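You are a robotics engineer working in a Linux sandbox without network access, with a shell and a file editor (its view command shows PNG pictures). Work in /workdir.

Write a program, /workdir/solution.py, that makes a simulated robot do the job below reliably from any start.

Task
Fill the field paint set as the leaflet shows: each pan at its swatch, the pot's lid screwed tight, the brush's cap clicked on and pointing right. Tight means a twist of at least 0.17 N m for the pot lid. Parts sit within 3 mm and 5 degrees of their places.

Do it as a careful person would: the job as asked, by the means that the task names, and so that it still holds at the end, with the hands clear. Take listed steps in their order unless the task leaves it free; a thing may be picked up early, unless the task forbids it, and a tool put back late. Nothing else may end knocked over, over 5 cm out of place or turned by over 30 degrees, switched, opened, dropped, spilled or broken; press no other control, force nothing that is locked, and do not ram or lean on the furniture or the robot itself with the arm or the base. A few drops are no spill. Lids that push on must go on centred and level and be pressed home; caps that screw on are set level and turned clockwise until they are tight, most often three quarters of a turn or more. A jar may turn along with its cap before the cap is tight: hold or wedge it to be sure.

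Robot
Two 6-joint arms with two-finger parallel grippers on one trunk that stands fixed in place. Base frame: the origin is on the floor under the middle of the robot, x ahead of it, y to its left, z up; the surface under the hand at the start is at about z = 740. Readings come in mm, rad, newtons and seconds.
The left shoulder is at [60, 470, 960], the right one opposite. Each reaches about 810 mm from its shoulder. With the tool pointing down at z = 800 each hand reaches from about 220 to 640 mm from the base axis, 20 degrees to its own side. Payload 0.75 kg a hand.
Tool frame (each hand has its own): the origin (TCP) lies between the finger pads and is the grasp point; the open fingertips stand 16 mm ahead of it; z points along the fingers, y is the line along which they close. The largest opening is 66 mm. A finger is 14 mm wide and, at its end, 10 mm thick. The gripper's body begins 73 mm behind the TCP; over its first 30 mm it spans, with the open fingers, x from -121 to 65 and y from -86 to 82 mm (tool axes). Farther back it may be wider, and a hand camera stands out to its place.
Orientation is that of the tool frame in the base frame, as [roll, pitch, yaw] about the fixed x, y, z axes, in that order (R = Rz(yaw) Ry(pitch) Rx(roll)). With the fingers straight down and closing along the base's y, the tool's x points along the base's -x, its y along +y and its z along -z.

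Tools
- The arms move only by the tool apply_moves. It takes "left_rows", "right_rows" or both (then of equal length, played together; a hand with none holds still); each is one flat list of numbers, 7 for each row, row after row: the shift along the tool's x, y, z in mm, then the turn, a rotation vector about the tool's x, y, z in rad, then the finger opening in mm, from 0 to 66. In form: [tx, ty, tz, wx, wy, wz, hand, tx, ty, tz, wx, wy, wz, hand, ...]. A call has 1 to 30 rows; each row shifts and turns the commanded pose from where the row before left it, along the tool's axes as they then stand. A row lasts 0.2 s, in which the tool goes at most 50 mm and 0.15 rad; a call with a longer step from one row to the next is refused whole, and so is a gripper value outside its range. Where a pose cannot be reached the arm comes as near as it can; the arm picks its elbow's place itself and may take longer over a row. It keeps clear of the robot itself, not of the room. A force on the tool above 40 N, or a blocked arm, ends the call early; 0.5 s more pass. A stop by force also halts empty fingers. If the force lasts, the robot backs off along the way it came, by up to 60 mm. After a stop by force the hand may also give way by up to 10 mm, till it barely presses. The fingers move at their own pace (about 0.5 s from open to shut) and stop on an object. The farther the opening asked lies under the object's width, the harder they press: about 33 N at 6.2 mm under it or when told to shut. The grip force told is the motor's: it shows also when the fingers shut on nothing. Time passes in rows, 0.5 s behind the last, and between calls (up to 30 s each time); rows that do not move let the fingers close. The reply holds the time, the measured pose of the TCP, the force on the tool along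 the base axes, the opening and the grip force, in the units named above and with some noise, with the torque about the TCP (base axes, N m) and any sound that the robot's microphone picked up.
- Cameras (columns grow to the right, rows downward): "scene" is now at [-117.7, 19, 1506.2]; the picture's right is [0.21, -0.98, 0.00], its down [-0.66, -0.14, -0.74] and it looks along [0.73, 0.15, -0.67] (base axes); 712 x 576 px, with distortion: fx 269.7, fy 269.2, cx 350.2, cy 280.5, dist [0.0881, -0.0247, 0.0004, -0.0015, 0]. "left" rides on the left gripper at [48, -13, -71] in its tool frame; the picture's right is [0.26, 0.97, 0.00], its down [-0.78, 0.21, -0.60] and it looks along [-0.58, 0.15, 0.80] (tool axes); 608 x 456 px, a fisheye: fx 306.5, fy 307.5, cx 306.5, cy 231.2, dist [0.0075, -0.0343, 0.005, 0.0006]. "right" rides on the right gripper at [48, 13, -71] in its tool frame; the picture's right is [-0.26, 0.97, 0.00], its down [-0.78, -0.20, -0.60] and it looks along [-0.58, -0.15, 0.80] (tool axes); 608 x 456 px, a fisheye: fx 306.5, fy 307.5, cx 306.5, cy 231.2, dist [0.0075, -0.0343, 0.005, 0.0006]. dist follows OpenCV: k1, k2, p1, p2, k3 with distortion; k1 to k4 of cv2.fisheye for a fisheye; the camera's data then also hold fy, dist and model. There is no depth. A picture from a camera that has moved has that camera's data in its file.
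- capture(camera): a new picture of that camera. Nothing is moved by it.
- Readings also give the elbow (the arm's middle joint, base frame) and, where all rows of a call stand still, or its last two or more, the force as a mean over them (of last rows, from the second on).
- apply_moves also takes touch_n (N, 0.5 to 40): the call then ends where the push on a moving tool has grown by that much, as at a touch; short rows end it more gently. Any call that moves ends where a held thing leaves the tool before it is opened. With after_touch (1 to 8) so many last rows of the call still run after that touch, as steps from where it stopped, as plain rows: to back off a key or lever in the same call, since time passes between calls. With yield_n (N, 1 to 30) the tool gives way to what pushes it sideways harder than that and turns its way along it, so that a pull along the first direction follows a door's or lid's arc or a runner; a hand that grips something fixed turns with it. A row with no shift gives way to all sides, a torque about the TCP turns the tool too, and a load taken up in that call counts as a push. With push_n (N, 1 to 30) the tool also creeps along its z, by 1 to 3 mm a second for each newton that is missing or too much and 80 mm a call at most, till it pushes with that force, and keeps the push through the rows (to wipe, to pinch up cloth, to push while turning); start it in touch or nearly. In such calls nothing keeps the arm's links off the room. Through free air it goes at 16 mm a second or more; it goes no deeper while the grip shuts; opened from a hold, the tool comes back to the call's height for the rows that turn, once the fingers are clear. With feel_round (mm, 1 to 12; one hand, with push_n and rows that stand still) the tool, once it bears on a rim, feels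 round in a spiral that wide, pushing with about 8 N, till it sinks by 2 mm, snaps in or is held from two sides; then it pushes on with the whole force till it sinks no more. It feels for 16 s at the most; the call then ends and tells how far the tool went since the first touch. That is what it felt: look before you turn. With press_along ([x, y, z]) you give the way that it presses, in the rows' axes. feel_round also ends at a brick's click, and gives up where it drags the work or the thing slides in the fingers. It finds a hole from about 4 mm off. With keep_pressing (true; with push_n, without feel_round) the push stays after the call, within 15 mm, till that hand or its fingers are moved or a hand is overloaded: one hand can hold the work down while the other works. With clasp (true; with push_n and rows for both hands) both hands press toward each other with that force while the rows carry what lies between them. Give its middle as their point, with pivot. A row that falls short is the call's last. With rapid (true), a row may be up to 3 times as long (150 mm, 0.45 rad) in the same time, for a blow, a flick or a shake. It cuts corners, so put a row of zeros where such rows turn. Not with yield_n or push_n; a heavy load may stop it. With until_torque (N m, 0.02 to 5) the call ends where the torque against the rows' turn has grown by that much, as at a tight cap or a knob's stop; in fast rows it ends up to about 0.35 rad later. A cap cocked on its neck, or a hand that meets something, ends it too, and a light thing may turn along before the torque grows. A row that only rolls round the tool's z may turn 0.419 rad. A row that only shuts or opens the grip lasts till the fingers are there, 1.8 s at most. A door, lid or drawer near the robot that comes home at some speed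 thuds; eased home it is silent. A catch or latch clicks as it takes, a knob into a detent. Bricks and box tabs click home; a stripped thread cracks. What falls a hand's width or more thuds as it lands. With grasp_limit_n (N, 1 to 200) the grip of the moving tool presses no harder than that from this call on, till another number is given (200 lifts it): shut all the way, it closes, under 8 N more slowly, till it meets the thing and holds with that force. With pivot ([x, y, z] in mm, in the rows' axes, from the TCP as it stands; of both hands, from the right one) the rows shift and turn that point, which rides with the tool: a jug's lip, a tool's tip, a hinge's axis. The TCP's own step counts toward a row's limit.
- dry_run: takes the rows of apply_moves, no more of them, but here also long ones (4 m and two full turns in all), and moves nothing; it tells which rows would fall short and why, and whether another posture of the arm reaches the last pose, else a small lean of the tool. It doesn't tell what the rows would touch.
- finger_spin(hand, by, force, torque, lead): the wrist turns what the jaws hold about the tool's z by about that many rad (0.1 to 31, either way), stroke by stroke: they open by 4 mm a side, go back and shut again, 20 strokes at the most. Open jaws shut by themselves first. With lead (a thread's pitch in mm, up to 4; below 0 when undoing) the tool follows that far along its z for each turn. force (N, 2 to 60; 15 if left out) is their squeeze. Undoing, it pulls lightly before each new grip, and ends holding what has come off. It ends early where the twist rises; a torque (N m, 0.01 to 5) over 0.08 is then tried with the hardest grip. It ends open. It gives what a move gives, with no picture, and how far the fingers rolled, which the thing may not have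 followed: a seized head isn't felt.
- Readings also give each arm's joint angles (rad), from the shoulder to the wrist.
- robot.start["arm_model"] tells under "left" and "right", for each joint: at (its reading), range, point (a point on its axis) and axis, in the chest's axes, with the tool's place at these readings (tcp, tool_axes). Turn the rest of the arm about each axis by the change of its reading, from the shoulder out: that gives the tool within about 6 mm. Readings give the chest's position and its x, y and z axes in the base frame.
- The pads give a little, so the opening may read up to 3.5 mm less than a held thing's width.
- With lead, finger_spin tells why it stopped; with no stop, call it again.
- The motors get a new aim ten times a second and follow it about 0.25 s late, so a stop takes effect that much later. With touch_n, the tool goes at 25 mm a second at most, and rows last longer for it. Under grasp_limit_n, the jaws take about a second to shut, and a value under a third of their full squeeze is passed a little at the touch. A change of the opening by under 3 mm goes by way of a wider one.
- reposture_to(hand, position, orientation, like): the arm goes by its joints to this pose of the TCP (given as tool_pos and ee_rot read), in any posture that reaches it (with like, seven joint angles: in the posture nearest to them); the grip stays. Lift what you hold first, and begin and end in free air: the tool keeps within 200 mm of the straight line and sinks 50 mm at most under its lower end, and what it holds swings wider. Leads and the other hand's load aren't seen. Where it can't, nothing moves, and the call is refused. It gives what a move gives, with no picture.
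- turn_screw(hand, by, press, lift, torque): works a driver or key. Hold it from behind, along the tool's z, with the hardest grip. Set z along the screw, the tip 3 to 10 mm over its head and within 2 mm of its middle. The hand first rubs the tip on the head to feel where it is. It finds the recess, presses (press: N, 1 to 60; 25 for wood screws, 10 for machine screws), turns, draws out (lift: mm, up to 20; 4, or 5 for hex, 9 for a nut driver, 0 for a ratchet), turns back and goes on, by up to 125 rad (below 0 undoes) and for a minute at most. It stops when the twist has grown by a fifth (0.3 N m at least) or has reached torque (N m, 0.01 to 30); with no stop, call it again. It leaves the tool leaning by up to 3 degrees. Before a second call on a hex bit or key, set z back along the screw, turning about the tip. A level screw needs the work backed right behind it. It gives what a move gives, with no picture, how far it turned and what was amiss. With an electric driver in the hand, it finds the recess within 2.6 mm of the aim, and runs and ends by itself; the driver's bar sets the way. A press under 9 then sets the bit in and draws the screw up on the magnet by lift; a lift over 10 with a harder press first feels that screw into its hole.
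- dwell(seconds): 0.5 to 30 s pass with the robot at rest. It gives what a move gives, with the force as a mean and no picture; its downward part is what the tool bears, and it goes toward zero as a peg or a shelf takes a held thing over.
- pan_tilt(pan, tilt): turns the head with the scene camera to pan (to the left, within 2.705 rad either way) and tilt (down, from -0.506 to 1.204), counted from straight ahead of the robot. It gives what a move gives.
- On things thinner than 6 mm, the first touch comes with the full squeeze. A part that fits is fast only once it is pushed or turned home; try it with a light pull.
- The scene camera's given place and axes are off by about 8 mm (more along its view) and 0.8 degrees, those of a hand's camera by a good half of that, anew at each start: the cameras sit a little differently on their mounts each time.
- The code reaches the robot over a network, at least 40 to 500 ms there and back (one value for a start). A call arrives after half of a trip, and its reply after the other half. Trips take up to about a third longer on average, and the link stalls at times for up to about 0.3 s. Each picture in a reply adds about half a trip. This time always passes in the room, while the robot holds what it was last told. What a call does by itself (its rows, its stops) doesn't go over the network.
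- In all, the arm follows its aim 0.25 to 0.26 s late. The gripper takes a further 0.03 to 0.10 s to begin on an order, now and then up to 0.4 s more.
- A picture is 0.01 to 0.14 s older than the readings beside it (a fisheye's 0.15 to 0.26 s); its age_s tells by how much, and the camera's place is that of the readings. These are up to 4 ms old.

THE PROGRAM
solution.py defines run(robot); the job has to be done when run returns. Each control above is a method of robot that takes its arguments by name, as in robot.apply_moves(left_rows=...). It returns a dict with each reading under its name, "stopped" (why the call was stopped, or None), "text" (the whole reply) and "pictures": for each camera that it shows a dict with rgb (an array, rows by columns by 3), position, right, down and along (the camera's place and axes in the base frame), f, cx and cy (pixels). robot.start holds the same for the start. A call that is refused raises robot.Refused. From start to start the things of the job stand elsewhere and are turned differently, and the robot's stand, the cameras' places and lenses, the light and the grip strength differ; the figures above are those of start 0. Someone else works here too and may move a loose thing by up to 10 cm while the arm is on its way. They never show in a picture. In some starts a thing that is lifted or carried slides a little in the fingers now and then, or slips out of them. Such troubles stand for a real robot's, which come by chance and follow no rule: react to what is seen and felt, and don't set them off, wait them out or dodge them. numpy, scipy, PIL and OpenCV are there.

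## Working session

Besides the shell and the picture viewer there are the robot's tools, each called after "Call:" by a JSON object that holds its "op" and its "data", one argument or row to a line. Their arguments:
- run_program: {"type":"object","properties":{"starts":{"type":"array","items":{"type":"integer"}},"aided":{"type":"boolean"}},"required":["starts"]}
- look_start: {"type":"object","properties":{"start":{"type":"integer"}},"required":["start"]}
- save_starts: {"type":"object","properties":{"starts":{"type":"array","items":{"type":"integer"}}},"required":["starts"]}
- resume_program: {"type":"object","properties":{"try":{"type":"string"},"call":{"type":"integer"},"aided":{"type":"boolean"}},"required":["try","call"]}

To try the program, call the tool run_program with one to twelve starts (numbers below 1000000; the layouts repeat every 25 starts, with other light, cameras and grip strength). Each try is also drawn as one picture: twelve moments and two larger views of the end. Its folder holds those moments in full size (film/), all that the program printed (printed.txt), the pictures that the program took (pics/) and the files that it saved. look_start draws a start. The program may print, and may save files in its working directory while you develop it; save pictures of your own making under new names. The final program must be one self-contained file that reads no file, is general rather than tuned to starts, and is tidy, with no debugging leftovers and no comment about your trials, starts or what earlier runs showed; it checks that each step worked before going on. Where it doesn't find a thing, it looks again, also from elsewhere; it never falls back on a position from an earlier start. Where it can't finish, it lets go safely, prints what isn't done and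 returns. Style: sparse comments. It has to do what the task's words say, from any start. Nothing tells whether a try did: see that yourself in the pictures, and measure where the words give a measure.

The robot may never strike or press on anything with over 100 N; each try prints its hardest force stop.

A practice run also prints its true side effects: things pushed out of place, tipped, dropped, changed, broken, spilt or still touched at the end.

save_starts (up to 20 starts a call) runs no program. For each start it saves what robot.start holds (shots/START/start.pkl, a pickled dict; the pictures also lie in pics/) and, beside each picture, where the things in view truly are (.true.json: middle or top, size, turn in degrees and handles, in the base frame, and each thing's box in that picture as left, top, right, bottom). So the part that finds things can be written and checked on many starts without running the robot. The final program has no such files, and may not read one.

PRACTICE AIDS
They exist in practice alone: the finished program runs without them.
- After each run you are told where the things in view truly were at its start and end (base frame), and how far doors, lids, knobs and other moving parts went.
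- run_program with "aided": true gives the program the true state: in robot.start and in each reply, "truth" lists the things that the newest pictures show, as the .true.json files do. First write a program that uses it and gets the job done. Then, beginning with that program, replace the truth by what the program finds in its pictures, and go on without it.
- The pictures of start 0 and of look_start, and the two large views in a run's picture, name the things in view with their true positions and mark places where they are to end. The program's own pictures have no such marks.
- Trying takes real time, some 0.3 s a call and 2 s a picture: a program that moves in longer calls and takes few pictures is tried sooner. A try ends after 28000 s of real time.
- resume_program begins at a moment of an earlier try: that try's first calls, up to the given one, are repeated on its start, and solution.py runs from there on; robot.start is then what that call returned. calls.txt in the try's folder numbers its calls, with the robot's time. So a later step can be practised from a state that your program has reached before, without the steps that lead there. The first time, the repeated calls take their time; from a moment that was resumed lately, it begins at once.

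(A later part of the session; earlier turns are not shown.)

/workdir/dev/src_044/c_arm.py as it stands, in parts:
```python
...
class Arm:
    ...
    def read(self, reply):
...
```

Call:
{"op": "run_program", "data": {
  "starts": [404,409,410,411,412,413,414,415,416,417,418,424]
}}

```text
start 404: the program ran to its end; ended at 1195 s after 527 calls; force stops 0; side effects: none; picture: runs/044_start404/film.png
truly, at the start (base frame, mm): paint set base middle [349.0, -88.0, 760.0], turned 94.0 degrees; yellow full pan middle [573.0, -9.0, 757.0], turned -79.0 degrees; orange full pan middle [511.0, -89.0, 757.0], turned -79.0 degrees; red full pan middle [556.0, 91.0, 757.0], turned 83.0 degrees; pink full pan middle [517.0, -213.0, 757.0], turned -70.0 degrees; purple full pan middle [509.0, -37.0, 757.0], turned -102.0 degrees; blue full pan middle [533.0, -144.0, 757.0], turned -72.0 degrees; teal full pan middle [459.0, 98.0, 757.0], turned 79.0 degrees; green full pan middle [575.0, -61.0, 757.0], turned -84.0 degrees; brown full pan middle [508.0, 14.0, 757.0], turned -84.0 degrees; mixing plate middle [417.0, 259.0, 755.0], turned 145.0 degrees; grey eraser middle [575.0, 45.0, 758.0], turned -163.0 degrees; water pot middle [350.0, -279.0, 771.0], turned -38.0 degrees; pocket brush middle [362.0, 117.0, 765.0], turned -88.0 degrees; pot lid middle [451.0, -240.0, 757.0], turned -88.0 degrees; brush cap middle [354.0, 182.0, 765.0], turned -88.0 degrees
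truly, at the end (base frame, mm): paint set base middle [353.0, -93.0, 760.0], turned 95.0 degrees; yellow full pan middle [328.0, -187.0, 770.0], turned 95.0 degrees; orange full pan middle [325.0, -164.0, 770.0], turned 95.0 degrees; red full pan middle [323.0, -141.0, 770.0], turned -85.0 degrees; pink full pan middle [321.0, -118.0, 770.0], turned 95.0 degrees; purple full pan middle [319.0, -95.0, 770.0], turned 96.0 degrees; blue full pan middle [317.0, -73.0, 770.0], turned 95.0 degrees; teal full pan middle [314.0, -50.0, 770.0], turned 95.0 degrees; green full pan middle [312.0, -27.0, 770.0], turned -85.0 degrees; brown full pan middle [310.0, -4.0, 770.0], turned -85.0 degrees; mixing plate middle [386.0, -147.0, 771.0], turned 95.0 degrees; grey eraser middle [379.0, -73.0, 771.0], turned -84.0 degrees; water pot middle [373.0, -14.0, 784.0], turned -148.0 degrees; pocket brush middle [420.0, -49.0, 770.0], turned 5.0 degrees; pot lid middle [373.0, -14.0, 800.0], turned -15.0 degrees; brush cap middle [417.0, -9.0, 770.0], turned 5.0 degrees
The paint set is filled.

start 409: the program ran to its end; ended at 923 s after 411 calls; force stops 0; side effects: none; picture: runs/044_start409/film.png
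truly, at the start (base frame, mm): paint set base middle [340.0, -71.0, 760.0], turned -89.0 degrees; yellow full pan middle [535.0, -42.0, 757.0], turned -80.0 degrees; orange full pan middle [471.0, -108.0, 757.0], turned 92.0 degrees; red full pan middle [534.0, 10.0, 757.0], turned -103.0 degrees; pink full pan middle [472.0, -173.0, 757.0], turned -85.0 degrees; purple full pan middle [470.0, -69.0, 757.0], turned -103.0 degrees; blue full pan middle [512.0, -216.0, 757.0], turned -172.0 degrees; teal full pan middle [468.0, 35.0, 757.0], turned -80.0 degrees; green full pan middle [536.0, -94.0, 757.0], turned -85.0 degrees; brown full pan middle [469.0, -17.0, 757.0], turned -85.0 degrees; mixing plate middle [559.0, 171.0, 758.0], turned -38.0 degrees; grey eraser middle [479.0, -311.0, 758.0], turned 14.0 degrees; water pot middle [345.0, -275.0, 771.0], turned 45.0 degrees; pocket brush middle [325.0, 88.0, 765.0], turned -89.0 degrees; pot lid middle [409.0, -270.0, 757.0], turned -89.0 degrees; brush cap middle [318.0, 153.0, 765.0], turned -89.0 degrees
truly, at the end (base frame, mm): paint set base middle [342.0, -65.0, 760.0], turned -87.0 degrees; yellow full pan middle [372.0, 29.0, 770.0], turned -87.0 degrees; orange full pan middle [373.0, 5.0, 770.0], turned 93.0 degrees; red full pan middle [374.0, -18.0, 770.0], turned -87.0 degrees; pink full pan middle [375.0, -41.0, 770.0], turned -87.0 degrees; purple full pan middle [377.0, -64.0, 770.0], turned -87.0 degrees; blue full pan middle [377.0, -86.0, 770.0], turned -87.0 degrees; teal full pan middle [378.0, -109.0, 770.0], turned -87.0 degrees; green full pan middle [379.0, -132.0, 770.0], turned -87.0 degrees; brown full pan middle [381.0, -155.0, 770.0], turned -87.0 degrees; mixing plate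 middle [311.0, -9.0, 771.0], turned -87.0 degrees; grey eraser middle [315.0, -84.0, 771.0], turned 92.0 degrees; water pot middle [318.0, -142.0, 784.0], turned -46.0 degrees; pocket brush middle [273.0, -106.0, 770.0], turned -177.0 degrees; pot lid middle [318.0, -142.0, 800.0], turned 2.0 degrees; brush cap middle [275.0, -145.0, 770.0], turned -177.0 degrees
The paint set is filled.

start 410: the program ran to its end; ended at 1069 s after 510 calls; force stops 0; side effects: none; picture: runs/044_start410/film.png
truly, at the start (base frame, mm): paint set base middle [388.0, -30.0, 760.0], turned -88.0 degrees; yellow full pan middle [582.0, 2.0, 757.0], turned -79.0 degrees; orange full pan middle [504.0, -80.0, 757.0], turned 158.0 degrees; red full pan middle [566.0, 77.0, 757.0], turned 177.0 degrees; pink full pan middle [521.0, -130.0, 757.0], turned -84.0 degrees; purple full pan middle [533.0, -31.0, 757.0], turned -78.0 degrees; blue full pan middle [572.0, -161.0, 757.0], turned 169.0 degrees; teal full pan middle [515.0, 78.0, 757.0], turned -79.0 degrees; green full pan middle [603.0, -49.0, 757.0], turned -31.0 degrees; brown full pan middle [517.0, 26.0, 757.0], turned -84.0 degrees; mixing plate middle [401.0, 262.0, 756.0], turned 36.0 degrees; grey eraser middle [533.0, -220.0, 758.0], turned -22.0 degrees; water pot middle [375.0, -265.0, 771.0], turned 104.0 degrees; pocket brush middle [372.0, 129.0, 765.0], turned -88.0 degrees; pot lid middle [448.0, -186.0, 757.0], turned -164.0 degrees; brush cap middle [364.0, 194.0, 765.0], turned -88.0 degrees
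truly, at the end (base frame, mm): paint set base middle [386.0, -15.0, 760.0], turned -87.0 degrees; yellow full pan middle [415.0, 78.0, 770.0], turned -87.0 degrees; orange full pan middle [417.0, 55.0, 770.0], turned -87.0 degrees; red full pan middle [418.0, 32.0, 770.0], turned 93.0 degrees; pink full pan middle [419.0, 9.0, 770.0], turned -87.0 degrees; purple full pan middle [421.0, -14.0, 770.0], turned -87.0 degrees; blue full pan middle [422.0, -36.0, 770.0], turned -87.0 degrees; teal full pan middle [423.0, -59.0, 770.0], turned -87.0 degrees; green full pan middle [424.0, -82.0, 770.0], turned -87.0 degrees; brown full pan middle [425.0, -105.0, 770.0], turned -88.0 degrees; mixing plate middle [355.0, 42.0, 771.0], turned -87.0 degrees; grey eraser middle [359.0, -33.0, 771.0], turned 93.0 degrees; water pot middle [362.0, -92.0, 784.0], turned -85.0 degrees; pocket brush middle [318.0, -57.0, 770.0], turned -177.0 degrees; pot lid middle [362.0, -92.0, 800.0], turned -177.0 degrees; brush cap middle [320.0, -96.0, 770.0], turned -177.0 degrees
The paint set is filled.

start 411: the program ran to its end; ended at 1306 s after 538 calls; force stops 0; side effects: none; picture: runs/044_start411/film.png
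truly, at the start (base frame, mm): paint set base middle [390.0, -10.0, 760.0], turned -90.0 degrees; yellow full pan middle [585.0, 16.0, 757.0], turned -81.0 degrees; orange full pan middle [506.0, -75.0, 757.0], turned -17.0 degrees; red full pan middle [578.0, 116.0, 757.0], turned -71.0 degrees; pink full pan middle [521.0, -165.0, 757.0], turned 31.0 degrees; purple full pan middle [526.0, -20.0, 757.0], turned -47.0 degrees; blue full pan middle [561.0, -106.0, 757.0], turned -70.0 degrees; teal full pan middle [520.0, 94.0, 757.0], turned -81.0 degrees; green full pan middle [585.0, -36.0, 757.0], turned -86.0 degrees; brown full pan middle [513.0, 31.0, 757.0], turned -152.0 degrees; mixing plate middle [335.0, 303.0, 754.0], turned 129.0 degrees; grey eraser middle [302.0, -229.0, 758.0], turned -84.0 degrees; water pot middle [371.0, -194.0, 771.0], turned -93.0 degrees; pocket brush middle [378.0, 149.0, 765.0], turned -90.0 degrees; pot lid middle [434.0, -257.0, 757.0], turned -158.0 degrees; brush cap middle [372.0, 214.0, 765.0], turned -90.0 degrees
truly, at the end (base frame, mm): paint set base middle [390.0, -1.0, 760.0], turned -90.0 degrees; yellow full pan middle [423.0, 91.0, 770.0], turned -90.0 degrees; orange full pan middle [423.0, 68.0, 770.0], turned 90.0 degrees; red full pan middle [423.0, 45.0, 770.0], turned -90.0 degrees; pink full pan middle [424.0, 22.0, 770.0], turned 90.0 degrees; purple full pan middle [423.0, -1.0, 770.0], turned -90.0 degrees; blue full pan middle [424.0, -24.0, 770.0], turned -89.0 degrees; teal full pan middle [424.0, -47.0, 770.0], turned -90.0 degrees; green full pan middle [424.0, -70.0, 770.0], turned 90.0 degrees; brown full pan middle [424.0, -93.0, 770.0], turned -90.0 degrees; mixing plate middle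 [361.0, 57.0, 771.0], turned 90.0 degrees; grey eraser middle [362.0, -19.0, 771.0], turned -89.0 degrees; water pot middle [362.0, -77.0, 784.0], turned 160.0 degrees; pocket brush middle [319.0, -39.0, 770.0], turned -179.0 degrees; pot lid middle [362.0, -77.0, 800.0], turned -78.0 degrees; brush cap middle [320.0, -79.0, 770.0], turned -179.0 degrees
The paint set is filled.

start 412: the program ran to its end; ended at 1056 s after 472 calls; force stops 0; side effects: none; picture: runs/044_start412/film.png
truly, at the start (base frame, mm): paint set base middle [340.0, -60.0, 760.0], turned -90.0 degrees; yellow full pan middle [535.0, -34.0, 757.0], turned -81.0 degrees; orange full pan middle [470.0, -112.0, 757.0], turned -81.0 degrees; red full pan middle [535.0, 18.0, 757.0], turned -104.0 degrees; pink full pan middle [515.0, -195.0, 757.0], turned 83.0 degrees; purple full pan middle [470.0, -60.0, 757.0], turned -104.0 degrees; blue full pan middle [535.0, -138.0, 757.0], turned -104.0 degrees; teal full pan middle [470.0, 44.0, 757.0], turned -81.0 degrees; green full pan middle [535.0, -86.0, 757.0], turned -86.0 degrees; brown full pan middle [470.0, -8.0, 757.0], turned -86.0 degrees; mixing plate middle [557.0, 131.0, 758.0], turned -83.0 degrees; grey eraser middle [464.0, -181.0, 758.0], turned 148.0 degrees; water pot middle [241.0, -249.0, 771.0], turned 14.0 degrees; pocket brush middle [328.0, 99.0, 765.0], turned -90.0 degrees; pot lid middle [443.0, -302.0, 757.0], turned -49.0 degrees; brush cap middle [322.0, 164.0, 765.0], turned -90.0 degrees
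truly, at the end (base frame, mm): paint set base middle [338.0, -51.0, 760.0], turned -89.0 degrees; yellow full pan middle [370.0, 41.0, 770.0], turned -89.0 degrees; orange full pan middle [371.0, 18.0, 770.0], turned -89.0 degrees; red full pan middle [371.0, -5.0, 770.0], turned 91.0 degrees; pink full pan middle [372.0, -27.0, 770.0], turned 91.0 degrees; purple full pan middle [372.0, -50.0, 770.0], turned -89.0 degrees; blue full pan middle [373.0, -73.0, 770.0], turned -88.0 degrees; teal full pan middle [373.0, -96.0, 770.0], turned -89.0 degrees; green full pan middle [374.0, -120.0, 770.0], turned -89.0 degrees; brown full pan middle [375.0, -142.0, 770.0], turned -89.0 degrees; mixing plate middle [309.0, 6.0, 771.0], turned -89.0 degrees; grey eraser middle [311.0, -68.0, 771.0], turned 91.0 degrees; water pot middle [312.0, -129.0, 784.0], turned -103.0 degrees; pocket brush middle [268.0, -90.0, 770.0], turned -179.0 degrees; pot lid middle [312.0, -129.0, 800.0], turned 30.0 degrees; brush cap middle [269.0, -129.0, 770.0], turned -179.0 degrees
The paint set is filled.

start 413: the program ran to its end; ended at 949 s after 427 calls; force stops 0; side effects: none; picture: runs/044_start413/film.png
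truly, at the start (base frame, mm): paint set base middle [340.0, -60.0, 760.0], turned -90.0 degrees; yellow full pan middle [519.0, -36.0, 757.0], turned -75.0 degrees; orange full pan middle [470.0, -112.0, 757.0], turned -81.0 degrees; red full pan middle [545.0, 16.0, 757.0], turned -24.0 degrees; pink full pan middle [470.0, -164.0, 757.0], turned -86.0 degrees; purple full pan middle [470.0, -60.0, 757.0], turned -104.0 degrees; blue full pan middle [499.0, -213.0, 757.0], turned 56.0 degrees; teal full pan middle [470.0, 44.0, 757.0], turned -81.0 degrees; green full pan middle [535.0, -86.0, 757.0], turned -86.0 degrees; brown full pan middle [470.0, -8.0, 757.0], turned -86.0 degrees; mixing plate middle [411.0, 168.0, 758.0], turned -45.0 degrees; grey eraser middle [521.0, -361.0, 747.0], turned 172.0 degrees; water pot middle [347.0, -272.0, 771.0], turned 81.0 degrees; pocket brush middle [328.0, 99.0, 765.0], turned -90.0 degrees; pot lid middle [455.0, -286.0, 757.0], turned -106.0 degrees; brush cap middle [322.0, 164.0, 765.0], turned -90.0 degrees
truly, at the end (base frame, mm): paint set base middle [342.0, -57.0, 760.0], turned -87.0 degrees; yellow full pan middle [372.0, 36.0, 770.0], turned -87.0 degrees; orange full pan middle [373.0, 13.0, 770.0], turned -87.0 degrees; red full pan middle [374.0, -10.0, 770.0], turned -87.0 degrees; pink full pan middle [375.0, -33.0, 770.0], turned -88.0 degrees; purple full pan middle [376.0, -56.0, 770.0], turned -87.0 degrees; blue full pan middle [377.0, -78.0, 770.0], turned 93.0 degrees; teal full pan middle [378.0, -101.0, 770.0], turned -87.0 degrees; green full pan middle [379.0, -124.0, 770.0], turned -87.0 degrees; brown full pan middle [380.0, -147.0, 770.0], turned -87.0 degrees; mixing plate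 middle [311.0, -1.0, 771.0], turned -87.0 degrees; grey eraser middle [315.0, -76.0, 771.0], turned 93.0 degrees; water pot middle [318.0, -135.0, 784.0], turned -21.0 degrees; pocket brush middle [273.0, -98.0, 770.0], turned -177.0 degrees; pot lid middle [318.0, -135.0, 800.0], turned -17.0 degrees; brush cap middle [275.0, -137.0, 770.0], turned -177.0 degrees
The paint set is filled.

start 414: the program ran to its end; ended at 1022 s after 462 calls; force stops 0; side effects: none; picture: runs/044_start414/film.png
truly, at the start (base frame, mm): paint set base middle [381.0, -5.0, 760.0], turned -92.0 degrees; yellow full pan middle [573.0, 59.0, 757.0], turned -36.0 degrees; orange full pan middle [494.0, -108.0, 757.0], turned -142.0 degrees; red full pan middle [577.0, 123.0, 757.0], turned -169.0 degrees; pink full pan middle [547.0, -167.0, 757.0], turned 158.0 degrees; purple full pan middle [511.0, -10.0, 757.0], turned -106.0 degrees; blue full pan middle [569.0, -109.0, 757.0], turned 112.0 degrees; teal full pan middle [515.0, 94.0, 757.0], turned -83.0 degrees; green full pan middle [574.0, 17.0, 757.0], turned 80.0 degrees; brown full pan middle [513.0, 42.0, 757.0], turned -88.0 degrees; mixing plate middle [505.0, 265.0, 758.0], turned 163.0 degrees; grey eraser middle [523.0, -225.0, 758.0], turned -77.0 degrees; water pot middle [311.0, -223.0, 771.0], turned -2.0 degrees; pocket brush middle [375.0, 155.0, 765.0], turned -92.0 degrees; pot lid middle [406.0, -248.0, 757.0], turned 13.0 degrees; brush cap middle [372.0, 220.0, 765.0], turned -92.0 degrees
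truly, at the end (base frame, mm): paint set base middle [374.0, 4.0, 760.0], turned -91.0 degrees; yellow full pan middle [410.0, 95.0, 770.0], turned 89.0 degrees; orange full pan middle [410.0, 72.0, 770.0], turned -91.0 degrees; red full pan middle [409.0, 49.0, 770.0], turned -91.0 degrees; pink full pan middle [409.0, 26.0, 770.0], turned -91.0 degrees; purple full pan middle [408.0, 3.0, 770.0], turned -91.0 degrees; blue full pan middle [408.0, -20.0, 770.0], turned 89.0 degrees; teal full pan middle [407.0, -43.0, 770.0], turned -91.0 degrees; green full pan middle [406.0, -66.0, 770.0], turned 89.0 degrees; brown full pan middle [406.0, -89.0, 770.0], turned -91.0 degrees; mixing plate middle [347.0, 63.0, 771.0], turned 89.0 degrees; grey eraser middle [346.0, -13.0, 771.0], turned -90.0 degrees; water pot middle [344.0, -72.0, 784.0], turned -117.0 degrees; pocket brush middle [303.0, -32.0, 770.0], turned 179.0 degrees; pot lid middle [344.0, -72.0, 800.0], turned 78.0 degrees; brush cap middle [302.0, -71.0, 770.0], turned 179.0 degrees
The paint set is filled.

start 415: the program ran to its end; ended at 1081 s after 510 calls; force stops 0; side effects: none; picture: runs/044_start415/film.png
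truly, at the start (base frame, mm): paint set base middle [391.0, -34.0, 760.0], turned -94.0 degrees; yellow full pan middle [605.0, -40.0, 757.0], turned -159.0 degrees; orange full pan middle [516.0, -95.0, 757.0], turned -85.0 degrees; red full pan middle [591.0, 30.0, 757.0], turned -108.0 degrees; pink full pan middle [513.0, -147.0, 757.0], turned -90.0 degrees; purple full pan middle [533.0, -42.0, 757.0], turned -149.0 degrees; blue full pan middle [554.0, -186.0, 757.0], turned 153.0 degrees; teal full pan middle [528.0, 61.0, 757.0], turned -85.0 degrees; green full pan middle [564.0, -131.0, 757.0], turned 106.0 degrees; brown full pan middle [524.0, 9.0, 757.0], turned -90.0 degrees; mixing plate middle [562.0, 228.0, 758.0], turned 90.0 degrees; grey eraser middle [438.0, -334.0, 752.0], turned 100.0 degrees; water pot middle [394.0, -191.0, 771.0], turned -168.0 degrees; pocket brush middle [390.0, 126.0, 765.0], turned -94.0 degrees; pot lid middle [473.0, -200.0, 757.0], turned 82.0 degrees; brush cap middle [389.0, 191.0, 765.0], turned -94.0 degrees
truly, at the end (base frame, mm): paint set base middle [394.0, -27.0, 760.0], turned -91.0 degrees; yellow full pan middle [430.0, 64.0, 770.0], turned -91.0 degrees; orange full pan middle [429.0, 41.0, 770.0], turned -91.0 degrees; red full pan middle [429.0, 18.0, 770.0], turned -91.0 degrees; pink full pan middle [428.0, -5.0, 770.0], turned -91.0 degrees; purple full pan middle [428.0, -28.0, 770.0], turned -91.0 degrees; blue full pan middle [427.0, -50.0, 770.0], turned -91.0 degrees; teal full pan middle [427.0, -74.0, 770.0], turned -91.0 degrees; green full pan middle [427.0, -96.0, 770.0], turned 89.0 degrees; brown full pan middle [427.0, -120.0, 770.0], turned -91.0 degrees; mixing plate middle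 [367.0, 32.0, 771.0], turned 89.0 degrees; grey eraser middle [365.0, -43.0, 771.0], turned 89.0 degrees; water pot middle [366.0, -103.0, 784.0], turned 74.0 degrees; pocket brush middle [322.0, -63.0, 770.0], turned 179.0 degrees; pot lid middle [366.0, -103.0, 800.0], turned 156.0 degrees; brush cap middle [321.0, -103.0, 770.0], turned 179.0 degrees
The paint set is filled.

start 416: the program ran to its end; ended at 1124 s after 457 calls; force stops 0; side effects: none; picture: runs/044_start416/film.png
truly, at the start (base frame, mm): paint set base middle [390.0, -10.0, 760.0], turned -90.0 degrees; yellow full pan middle [585.0, 16.0, 757.0], turned -81.0 degrees; orange full pan middle [514.0, -91.0, 757.0], turned -160.0 degrees; red full pan middle [585.0, 68.0, 757.0], turned -104.0 degrees; pink full pan middle [550.0, -144.0, 757.0], turned -165.0 degrees; purple full pan middle [520.0, -10.0, 757.0], turned -104.0 degrees; blue full pan middle [593.0, -194.0, 757.0], turned -22.0 degrees; teal full pan middle [506.0, 78.0, 757.0], turned -91.0 degrees; green full pan middle [572.0, -77.0, 757.0], turned -152.0 degrees; brown full pan middle [520.0, 42.0, 757.0], turned -86.0 degrees; mixing plate middle [452.0, 261.0, 758.0], turned 110.0 degrees; grey eraser middle [282.0, -223.0, 755.0], turned 107.0 degrees; water pot middle [347.0, -252.0, 771.0], turned 85.0 degrees; pocket brush middle [378.0, 149.0, 765.0], turned -90.0 degrees; pot lid middle [461.0, -259.0, 757.0], turned 118.0 degrees; brush cap middle [372.0, 214.0, 765.0], turned -90.0 degrees
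truly, at the end (base frame, mm): paint set base middle [385.0, -4.0, 760.0], turned -88.0 degrees; yellow full pan middle [416.0, 90.0, 770.0], turned 92.0 degrees; orange full pan middle [417.0, 67.0, 770.0], turned -88.0 degrees; red full pan middle [417.0, 44.0, 770.0], turned 92.0 degrees; pink full pan middle [419.0, 21.0, 770.0], turned -88.0 degrees; purple full pan middle [420.0, -2.0, 770.0], turned -88.0 degrees; blue full pan middle [421.0, -25.0, 770.0], turned 92.0 degrees; teal full pan middle [421.0, -48.0, 770.0], turned -88.0 degrees; green full pan middle [422.0, -71.0, 770.0], turned -88.0 degrees; brown full pan middle [423.0, -94.0, 770.0], turned -88.0 degrees; mixing plate middle [355.0, 53.0, 771.0], turned 92.0 degrees; grey eraser middle [358.0, -22.0, 771.0], turned 92.0 degrees; water pot middle [360.0, -81.0, 784.0], turned -21.0 degrees; pocket brush middle [316.0, -44.0, 770.0], turned -178.0 degrees; pot lid middle [360.0, -81.0, 800.0], turned -163.0 degrees; brush cap middle [318.0, -83.0, 770.0], turned -178.0 degrees
The paint set is filled.

start 417: the program ran to its end; ended at 968 s after 461 calls; force stops 0; side effects: none; picture: runs/044_start417/film.png
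truly, at the start (base frame, mm): paint set base middle [387.0, -16.0, 760.0], turned -89.0 degrees; yellow full pan middle [582.0, 14.0, 757.0], turned -80.0 degrees; orange full pan middle [518.0, -65.0, 757.0], turned -80.0 degrees; red full pan middle [608.0, 92.0, 757.0], turned -96.0 degrees; pink full pan middle [539.0, -114.0, 757.0], turned 31.0 degrees; purple full pan middle [517.0, -13.0, 757.0], turned -103.0 degrees; blue full pan middle [558.0, -163.0, 757.0], turned -38.0 degrees; teal full pan middle [515.0, 91.0, 757.0], turned -80.0 degrees; green full pan middle [586.0, -77.0, 757.0], turned -115.0 degrees; brown full pan middle [516.0, 39.0, 757.0], turned -85.0 degrees; mixing plate middle [584.0, 262.0, 758.0], turned 65.0 degrees; grey eraser middle [377.0, -216.0, 758.0], turned -161.0 degrees; water pot middle [305.0, -197.0, 771.0], turned -159.0 degrees; pocket brush middle [372.0, 144.0, 765.0], turned -89.0 degrees; pot lid middle [441.0, -262.0, 757.0], turned -159.0 degrees; brush cap middle [365.0, 208.0, 765.0], turned -89.0 degrees
truly, at the end (base frame, mm): paint set base middle [384.0, -5.0, 760.0], turned -88.0 degrees; yellow full pan middle [415.0, 88.0, 770.0], turned -88.0 degrees; orange full pan middle [416.0, 65.0, 770.0], turned -88.0 degrees; red full pan middle [416.0, 42.0, 770.0], turned 92.0 degrees; pink full pan middle [417.0, 19.0, 770.0], turned 92.0 degrees; purple full pan middle [418.0, -4.0, 770.0], turned -88.0 degrees; blue full pan middle [419.0, -27.0, 770.0], turned 92.0 degrees; teal full pan middle [420.0, -50.0, 770.0], turned -88.0 degrees; green full pan middle [420.0, -73.0, 770.0], turned -88.0 degrees; brown full pan middle [422.0, -96.0, 770.0], turned -88.0 degrees; mixing plate middle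 [354.0, 52.0, 771.0], turned -88.0 degrees; grey eraser middle [356.0, -23.0, 771.0], turned -88.0 degrees; water pot middle [359.0, -81.0, 784.0], turned 120.0 degrees; pocket brush middle [315.0, -45.0, 770.0], turned -178.0 degrees; pot lid middle [359.0, -81.0, 800.0], turned -57.0 degrees; brush cap middle [316.0, -84.0, 770.0], turned -178.0 degrees
The paint set is filled.

start 418: the program ran to its end; ended at 1031 s after 481 calls; force stops 0; side effects: none; picture: runs/044_start418/film.png
truly, at the start (base frame, mm): paint set base middle [391.0, -15.0, 760.0], turned -93.0 degrees; yellow full pan middle [587.0, 2.0, 757.0], turned -84.0 degrees; orange full pan middle [528.0, -131.0, 757.0], turned -43.0 degrees; red full pan middle [604.0, 85.0, 757.0], turned -66.0 degrees; pink full pan middle [514.0, -185.0, 757.0], turned -15.0 degrees; purple full pan middle [539.0, -27.0, 757.0], turned -98.0 degrees; blue full pan middle [576.0, -172.0, 757.0], turned -97.0 degrees; teal full pan middle [538.0, 107.0, 757.0], turned -74.0 degrees; green full pan middle [601.0, -108.0, 757.0], turned -136.0 degrees; brown full pan middle [523.0, 31.0, 757.0], turned -89.0 degrees; mixing plate middle [560.0, 282.0, 754.0], turned -54.0 degrees; grey eraser middle [600.0, -227.0, 758.0], turned 174.0 degrees; water pot middle [363.0, -236.0, 771.0], turned 64.0 degrees; pocket brush middle [386.0, 145.0, 765.0], turned -93.0 degrees; pot lid middle [464.0, -232.0, 757.0], turned 0.0 degrees; brush cap middle [384.0, 210.0, 765.0], turned -93.0 degrees
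truly, at the end (base frame, mm): paint set base middle [393.0, -3.0, 760.0], turned -92.0 degrees; yellow full pan middle [429.0, 87.0, 770.0], turned -91.0 degrees; orange full pan middle [429.0, 64.0, 770.0], turned 88.0 degrees; red full pan middle [428.0, 41.0, 770.0], turned -92.0 degrees; pink full pan middle [427.0, 18.0, 770.0], turned 88.0 degrees; purple full pan middle [427.0, -4.0, 770.0], turned -92.0 degrees; blue full pan middle [426.0, -27.0, 770.0], turned -92.0 degrees; teal full pan middle [425.0, -50.0, 770.0], turned -92.0 degrees; green full pan middle [425.0, -74.0, 770.0], turned -92.0 degrees; brown full pan middle [424.0, -96.0, 770.0], turned -91.0 degrees; mixing plate middle [367.0, 56.0, 771.0], turned -91.0 degrees; grey eraser middle [364.0, -20.0, 771.0], turned -91.0 degrees; water pot middle [363.0, -79.0, 784.0], turned -43.0 degrees; pocket brush middle [321.0, -39.0, 770.0], turned 179.0 degrees; pot lid middle [363.0, -79.0, 800.0], turned 72.0 degrees; brush cap middle [320.0, -78.0, 770.0], turned 179.0 degrees
The paint set is filled.

start 424: the program ran to its end; ended at 1127 s after 515 calls; force stops 1, the hardest at 40 N; side effects: none; picture: runs/044_start424/film.png
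truly, at the start (base frame, mm): paint set base middle [390.0, 40.0, 760.0], turned -90.0 degrees; yellow full pan middle [585.0, 66.0, 757.0], turned -81.0 degrees; orange full pan middle [529.0, -18.0, 757.0], turned 130.0 degrees; red full pan middle [585.0, 118.0, 757.0], turned -104.0 degrees; pink full pan middle [510.0, -123.0, 757.0], turned -87.0 degrees; purple full pan middle [542.0, 38.0, 757.0], turned 11.0 degrees; blue full pan middle [571.0, -69.0, 757.0], turned -38.0 degrees; teal full pan middle [520.0, 144.0, 757.0], turned -81.0 degrees; green full pan middle [585.0, 14.0, 757.0], turned -86.0 degrees; brown full pan middle [520.0, 92.0, 757.0], turned -86.0 degrees; mixing plate middle [530.0, 223.0, 758.0], turned 116.0 degrees; grey eraser middle [607.0, -160.0, 758.0], turned -14.0 degrees; water pot middle [354.0, -186.0, 771.0], turned -156.0 degrees; pocket brush middle [378.0, 199.0, 765.0], turned -90.0 degrees; pot lid middle [481.0, -192.0, 757.0], turned -176.0 degrees; brush cap middle [372.0, 264.0, 765.0], turned -90.0 degrees
truly, at the end (base frame, mm): paint set base middle [386.0, 45.0, 760.0], turned -88.0 degrees; yellow full pan middle [417.0, 138.0, 770.0], turned 92.0 degrees; orange full pan middle [418.0, 115.0, 770.0], turned -88.0 degrees; red full pan middle [419.0, 92.0, 770.0], turned 92.0 degrees; pink full pan middle [419.0, 69.0, 770.0], turned -88.0 degrees; purple full pan middle [420.0, 46.0, 770.0], turned -88.0 degrees; blue full pan middle [421.0, 23.0, 770.0], turned -88.0 degrees; teal full pan middle [421.0, 0.0, 770.0], turned -88.0 degrees; green full pan middle [422.0, -23.0, 770.0], turned 92.0 degrees; brown full pan middle [423.0, -46.0, 770.0], turned -88.0 degrees; mixing plate middle [356.0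, 102.0, 771.0], turned 92.0 degrees; grey eraser middle [358.0, 27.0, 771.0], turned 92.0 degrees; water pot middle [361.0, -33.0, 784.0], turned 88.0 degrees; pocket brush middle [317.0, 5.0, 770.0], turned -178.0 degrees; pot lid middle [361.0, -33.0, 800.0], turned -109.0 degrees; brush cap middle [318.0, -35.0, 770.0], turned -178.0 degrees
The paint set is filled.
```

```bash
cd /workdir/dev; cat > m44.py <<'E'
import numpy as np,sys
R={
404:"353 -93 95|328 -187 770 95|325 -164 770 95|323 -141 770 -85|321 -118 770 95|319 -95 770 96|317 -73 770 95|314 -50 770 95|312 -27 770 -85|310 -4 770 -85|386 -147 771 95|379 -73 771 -84|373 -14 784 -148|420 -49 770 5|373 -14 800 -15|417 -9 770 5",
409:"342 -65 -87|372 29 770 -87|373 5 770 93|374 -18 770 -87|375 -41 770 -87|377 -64 770 -87|377 -86 770 -87|378 -109 770 -87|379 -132 770 -87|381 -155 770 -87|311 -9 771 -87|315 -84 771 92|318 -142 784 -46|273 -106 770 -177|318 -142 800 2|275 -145 770 -177",
410:"386 -15 -87|415 78 770 -87|417 55 770 -87|418 32 770 93|419 9 770 -87|421 -14 770 -87|422 -36 770 -87|423 -59 770 -87|424 -82 770 -87|425 -105 770 -88|355 42 771 -87|359 -33 771 93|362 -92 784 -85|318 -57 770 -177|362 -92 800 -177|320 -96 770 -177",
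411:"390 -1 -90|423 91 770 -90|423 68 770 90|423 45 770 -90|424 22 770 90|423 -1 770 -90|424 -24 770 -89|424 -47 770 -90|424 -70 770 90|424 -93 770 -90|361 57 771 90|362 -19 771 -89|362 -77 784 160|319 -39 770 -179|362 -77 800 -78|320 -79 770 -179",
412:"338 -51 -89|370 41 770 -89|371 18 770 -89|371 -5 770 91|372 -27 770 91|372 -50 770 -89|373 -73 770 -88|373 -96 770 -89|374 -120 770 -89|375 -142 770 -89|309 6 771 -89|311 -68 771 91|312 -129 784 -103|268 -90 770 -179|312 -129 800 30|269 -129 770 -179",
413:"342 -57 -87|372 36 770 -87|373 13 770 -87|374 -10 770 -87|375 -33 770 -88|376 -56 770 -87|377 -78 770 93|378 -101 770 -87|379 -124 770 -87|380 -147 770 -87|311 -1 771 -87|315 -76 771 93|318 -135 784 -21|273 -98 770 -177|318 -135 800 -17|275 -137 770 -177",
414:"374 4 -91|410 95 770 89|410 72 770 -91|409 49 770 -91|409 26 770 -91|408 3 770 -91|408 -20 770 89|407 -43 770 -91|406 -66 770 89|406 -89 770 -91|347 63 771 89|346 -13 771 -90|344 -72 784 -117|303 -32 770 179|344 -72 800 78|302 -71 770 179",
415:"394 -27 -91|430 64 770 -91|429 41 770 -91|429 18 770 -91|428 -5 770 -91|428 -28 770 -91|427 -50 770 -91|427 -74 770 -91|427 -96 770 89|427 -120 770 -91|367 32 771 89|365 -43 771 89|366 -103 784 74|322 -63 770 179|366 -103 800 156|321 -103 770 179",
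416:"385 -4 -88|416 90 770 92|417 67 770 -88|417 44 770 92|419 21 770 -88|420 -2 770 -88|421 -25 770 92|421 -48 770 -88|422 -71 770 -88|423 -94 770 -88|355 53 771 92|358 -22 771 92|360 -81 784 -21|316 -44 770 -178|360 -81 800 -163|318 -83 770 -178",
417:"384 -5 -88|415 88 770 -88|416 65 770 -88|416 42 770 92|417 19 770 92|418 -4 770 -88|419 -27 770 92|420 -50 770 -88|420 -73 770 -88|422 -96 770 -88|354 52 771 -88|356 -23 771 -88|359 -81 784 120|315 -45 770 -178|359 -81 800 -57|316 -84 770 -178",
418:"393 -3 -92|429 87 770 -91|429 64 770 88|428 41 770 -92|427 18 770 88|427 -4 770 -92|426 -27 770 -92|425 -50 770 -92|425 -74 770 -92|424 -96 770 -91|367 56 771 -91|364 -20 771 -91|363 -79 784 -43|321 -39 770 179|363 -79 800 72|320 -78 770 179",
424:"386 45 -88|417 138 770 92|418 115 770 -88|419 92 770 92|419 69 770 -88|420 46 770 -88|421 23 770 -88|421 0 770 -88|422 -23 770 92|423 -46 770 -88|356 102 771 92|358 27 771 92|361 -33 784 88|317 5 770 -178|361 -33 800 -109|318 -35 770 -178",
}
exec(open('m38.py').read().split('}\n')[-1])
E
python3 m44.py; grep -n -i "force\|stop" ../runs/044_start424/calls.txt | head
```

```text
404 max off 1.5 max turn 1.0 brush [0.5 0.4] cap [ 1.3 -0.1] brush-cap 40.1 lid-pot turn 133.0
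409 max off 1.3 max turn 1.0 brush [-0.2 -0.1] cap [-0.4 -0.1] brush-cap 39.1 lid-pot turn 48.0
410 max off 1.3 max turn 1.0 brush [0.9 0.9] cap [0.6 0.9] brush-cap 39.1 lid-pot turn 268.0
411 max off 1.0 max turn 1.0 brush [0.5 0. ] cap [1.2 1. ] brush-cap 40.0 lid-pot turn 122.0
412 max off 1.7 max turn 1.0 brush [0.3 0.3] cap [-0.   0.6] brush-cap 39.0 lid-pot turn 133.0
413 max off 1.1 max turn 1.0 brush [-0.2 -0.1] cap [-0.4 -0.1] brush-cap 39.1 lid-pot turn 4.0
414 max off 0.9 max turn 1.0 brush [-0.3  0.6] cap [-0.6  0.3] brush-cap 39.0 lid-pot turn 195.0
415 max off 1.4 max turn 0.0 brush [-0.2 -0.4] cap [ 0.5 -0.7] brush-cap 40.0 lid-pot turn 82.0
416 max off 1.5 max turn 0.0 brush [0.1 0.6] cap [-0.2  1.3] brush-cap 39.1 lid-pot turn 218.0
417 max off 1.0 max turn 0.0 brush [0.1 0.6] cap [-0.2  0.3] brush-cap 39.0 lid-pot turn 183.0
418 max off 1.4 max turn 1.0 brush [1.  0.3] cap [0.7 0.7] brush-cap 39.0 lid-pot turn 115.0
424 max off 1.1 max turn 0.0 brush [0.1 0.6] cap [0.8 0.2] brush-cap 40.0 lid-pot turn 163.0
```

View /workdir/runs/044_start404/film.png

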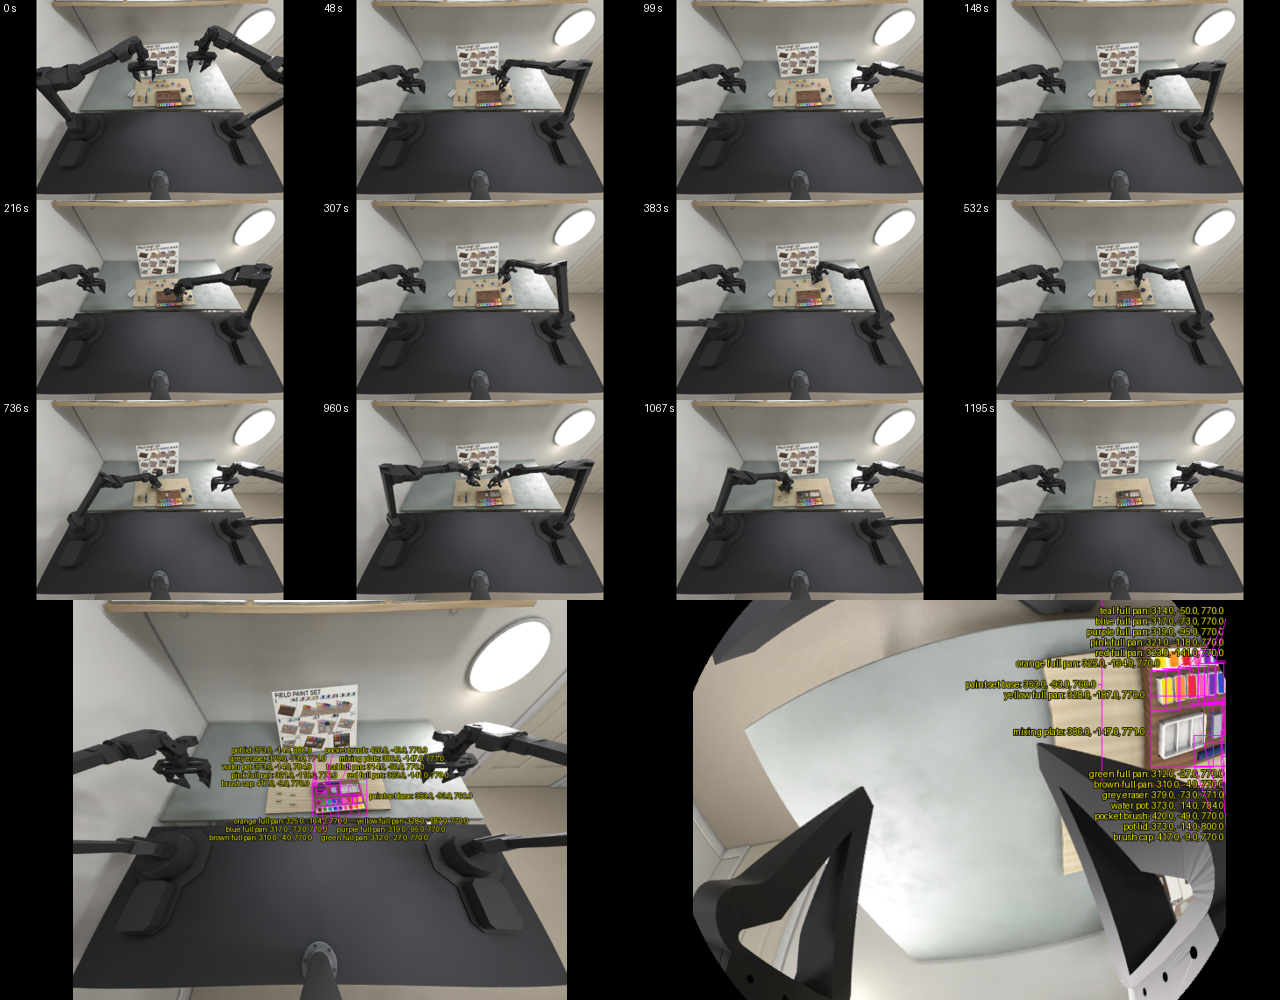

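```bash
cd /workdir/runs/044_start424; tail -60 calls.txt | cut -c1-150 | head -60; cat printed.txt
```

```text
456 990.3 s apply_moves
457 992.1 s apply_moves
458 994.2 s apply_moves
459 995.8 s apply_moves
460 997.2 s apply_moves
461 997.4 s capture
462 1003.2 s apply_moves
463 1003.4 s capture
464 1007.8 s apply_moves
465 1008.0 s capture
466 1010.4 s apply_moves
467 1012.3 s apply_moves
468 1013.4 s apply_moves
469 1014.7 s apply_moves
470 1016.4 s apply_moves
471 1018.1 s apply_moves
472 1019.8 s apply_moves
473 1020.7 s apply_moves
474 1023.0 s apply_moves
475 1023.2 s capture
476 1027.9 s apply_moves
477 1028.1 s capture
478 1032.6 s apply_moves
479 1034.8 s apply_moves
480 1036.5 s apply_moves
481 1038.6 s apply_moves
482 1040.7 s apply_moves
483 1043.0 s apply_moves
484 1045.3 s apply_moves
485 1046.6 s apply_moves
486 1048.0 s apply_moves
487 1049.5 s apply_moves
488 1055.9 s apply_moves
489 1058.0 s apply_moves
490 1060.3 s apply_moves
491 1065.7 s apply_moves
492 1065.9 s capture
493 1070.0 s apply_moves
494 1072.0 s apply_moves
495 1074.9 s apply_moves
496 1077.2 s apply_moves
497 1079.3 s apply_moves
498 1081.0 s apply_moves
499 1082.7 s apply_moves
500 1084.9 s apply_moves
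501 1087.0 s apply_moves
502 1089.2 s apply_moves
503 1092.6 s apply_moves
504 1094.9 s apply_moves
505 1100.0 s apply_moves
506 1103.6 s apply_moves
507 1103.7 s capture
508 1109.5 s apply_moves
509 1114.8 s apply_moves
510 1115.0 s capture
511 1118.0 s apply_moves
512 1118.2 s capture
513 1119.8 s apply_moves
514 1121.9 s apply_moves
515 1127.0 s apply_moves
The paint set is filled.
```

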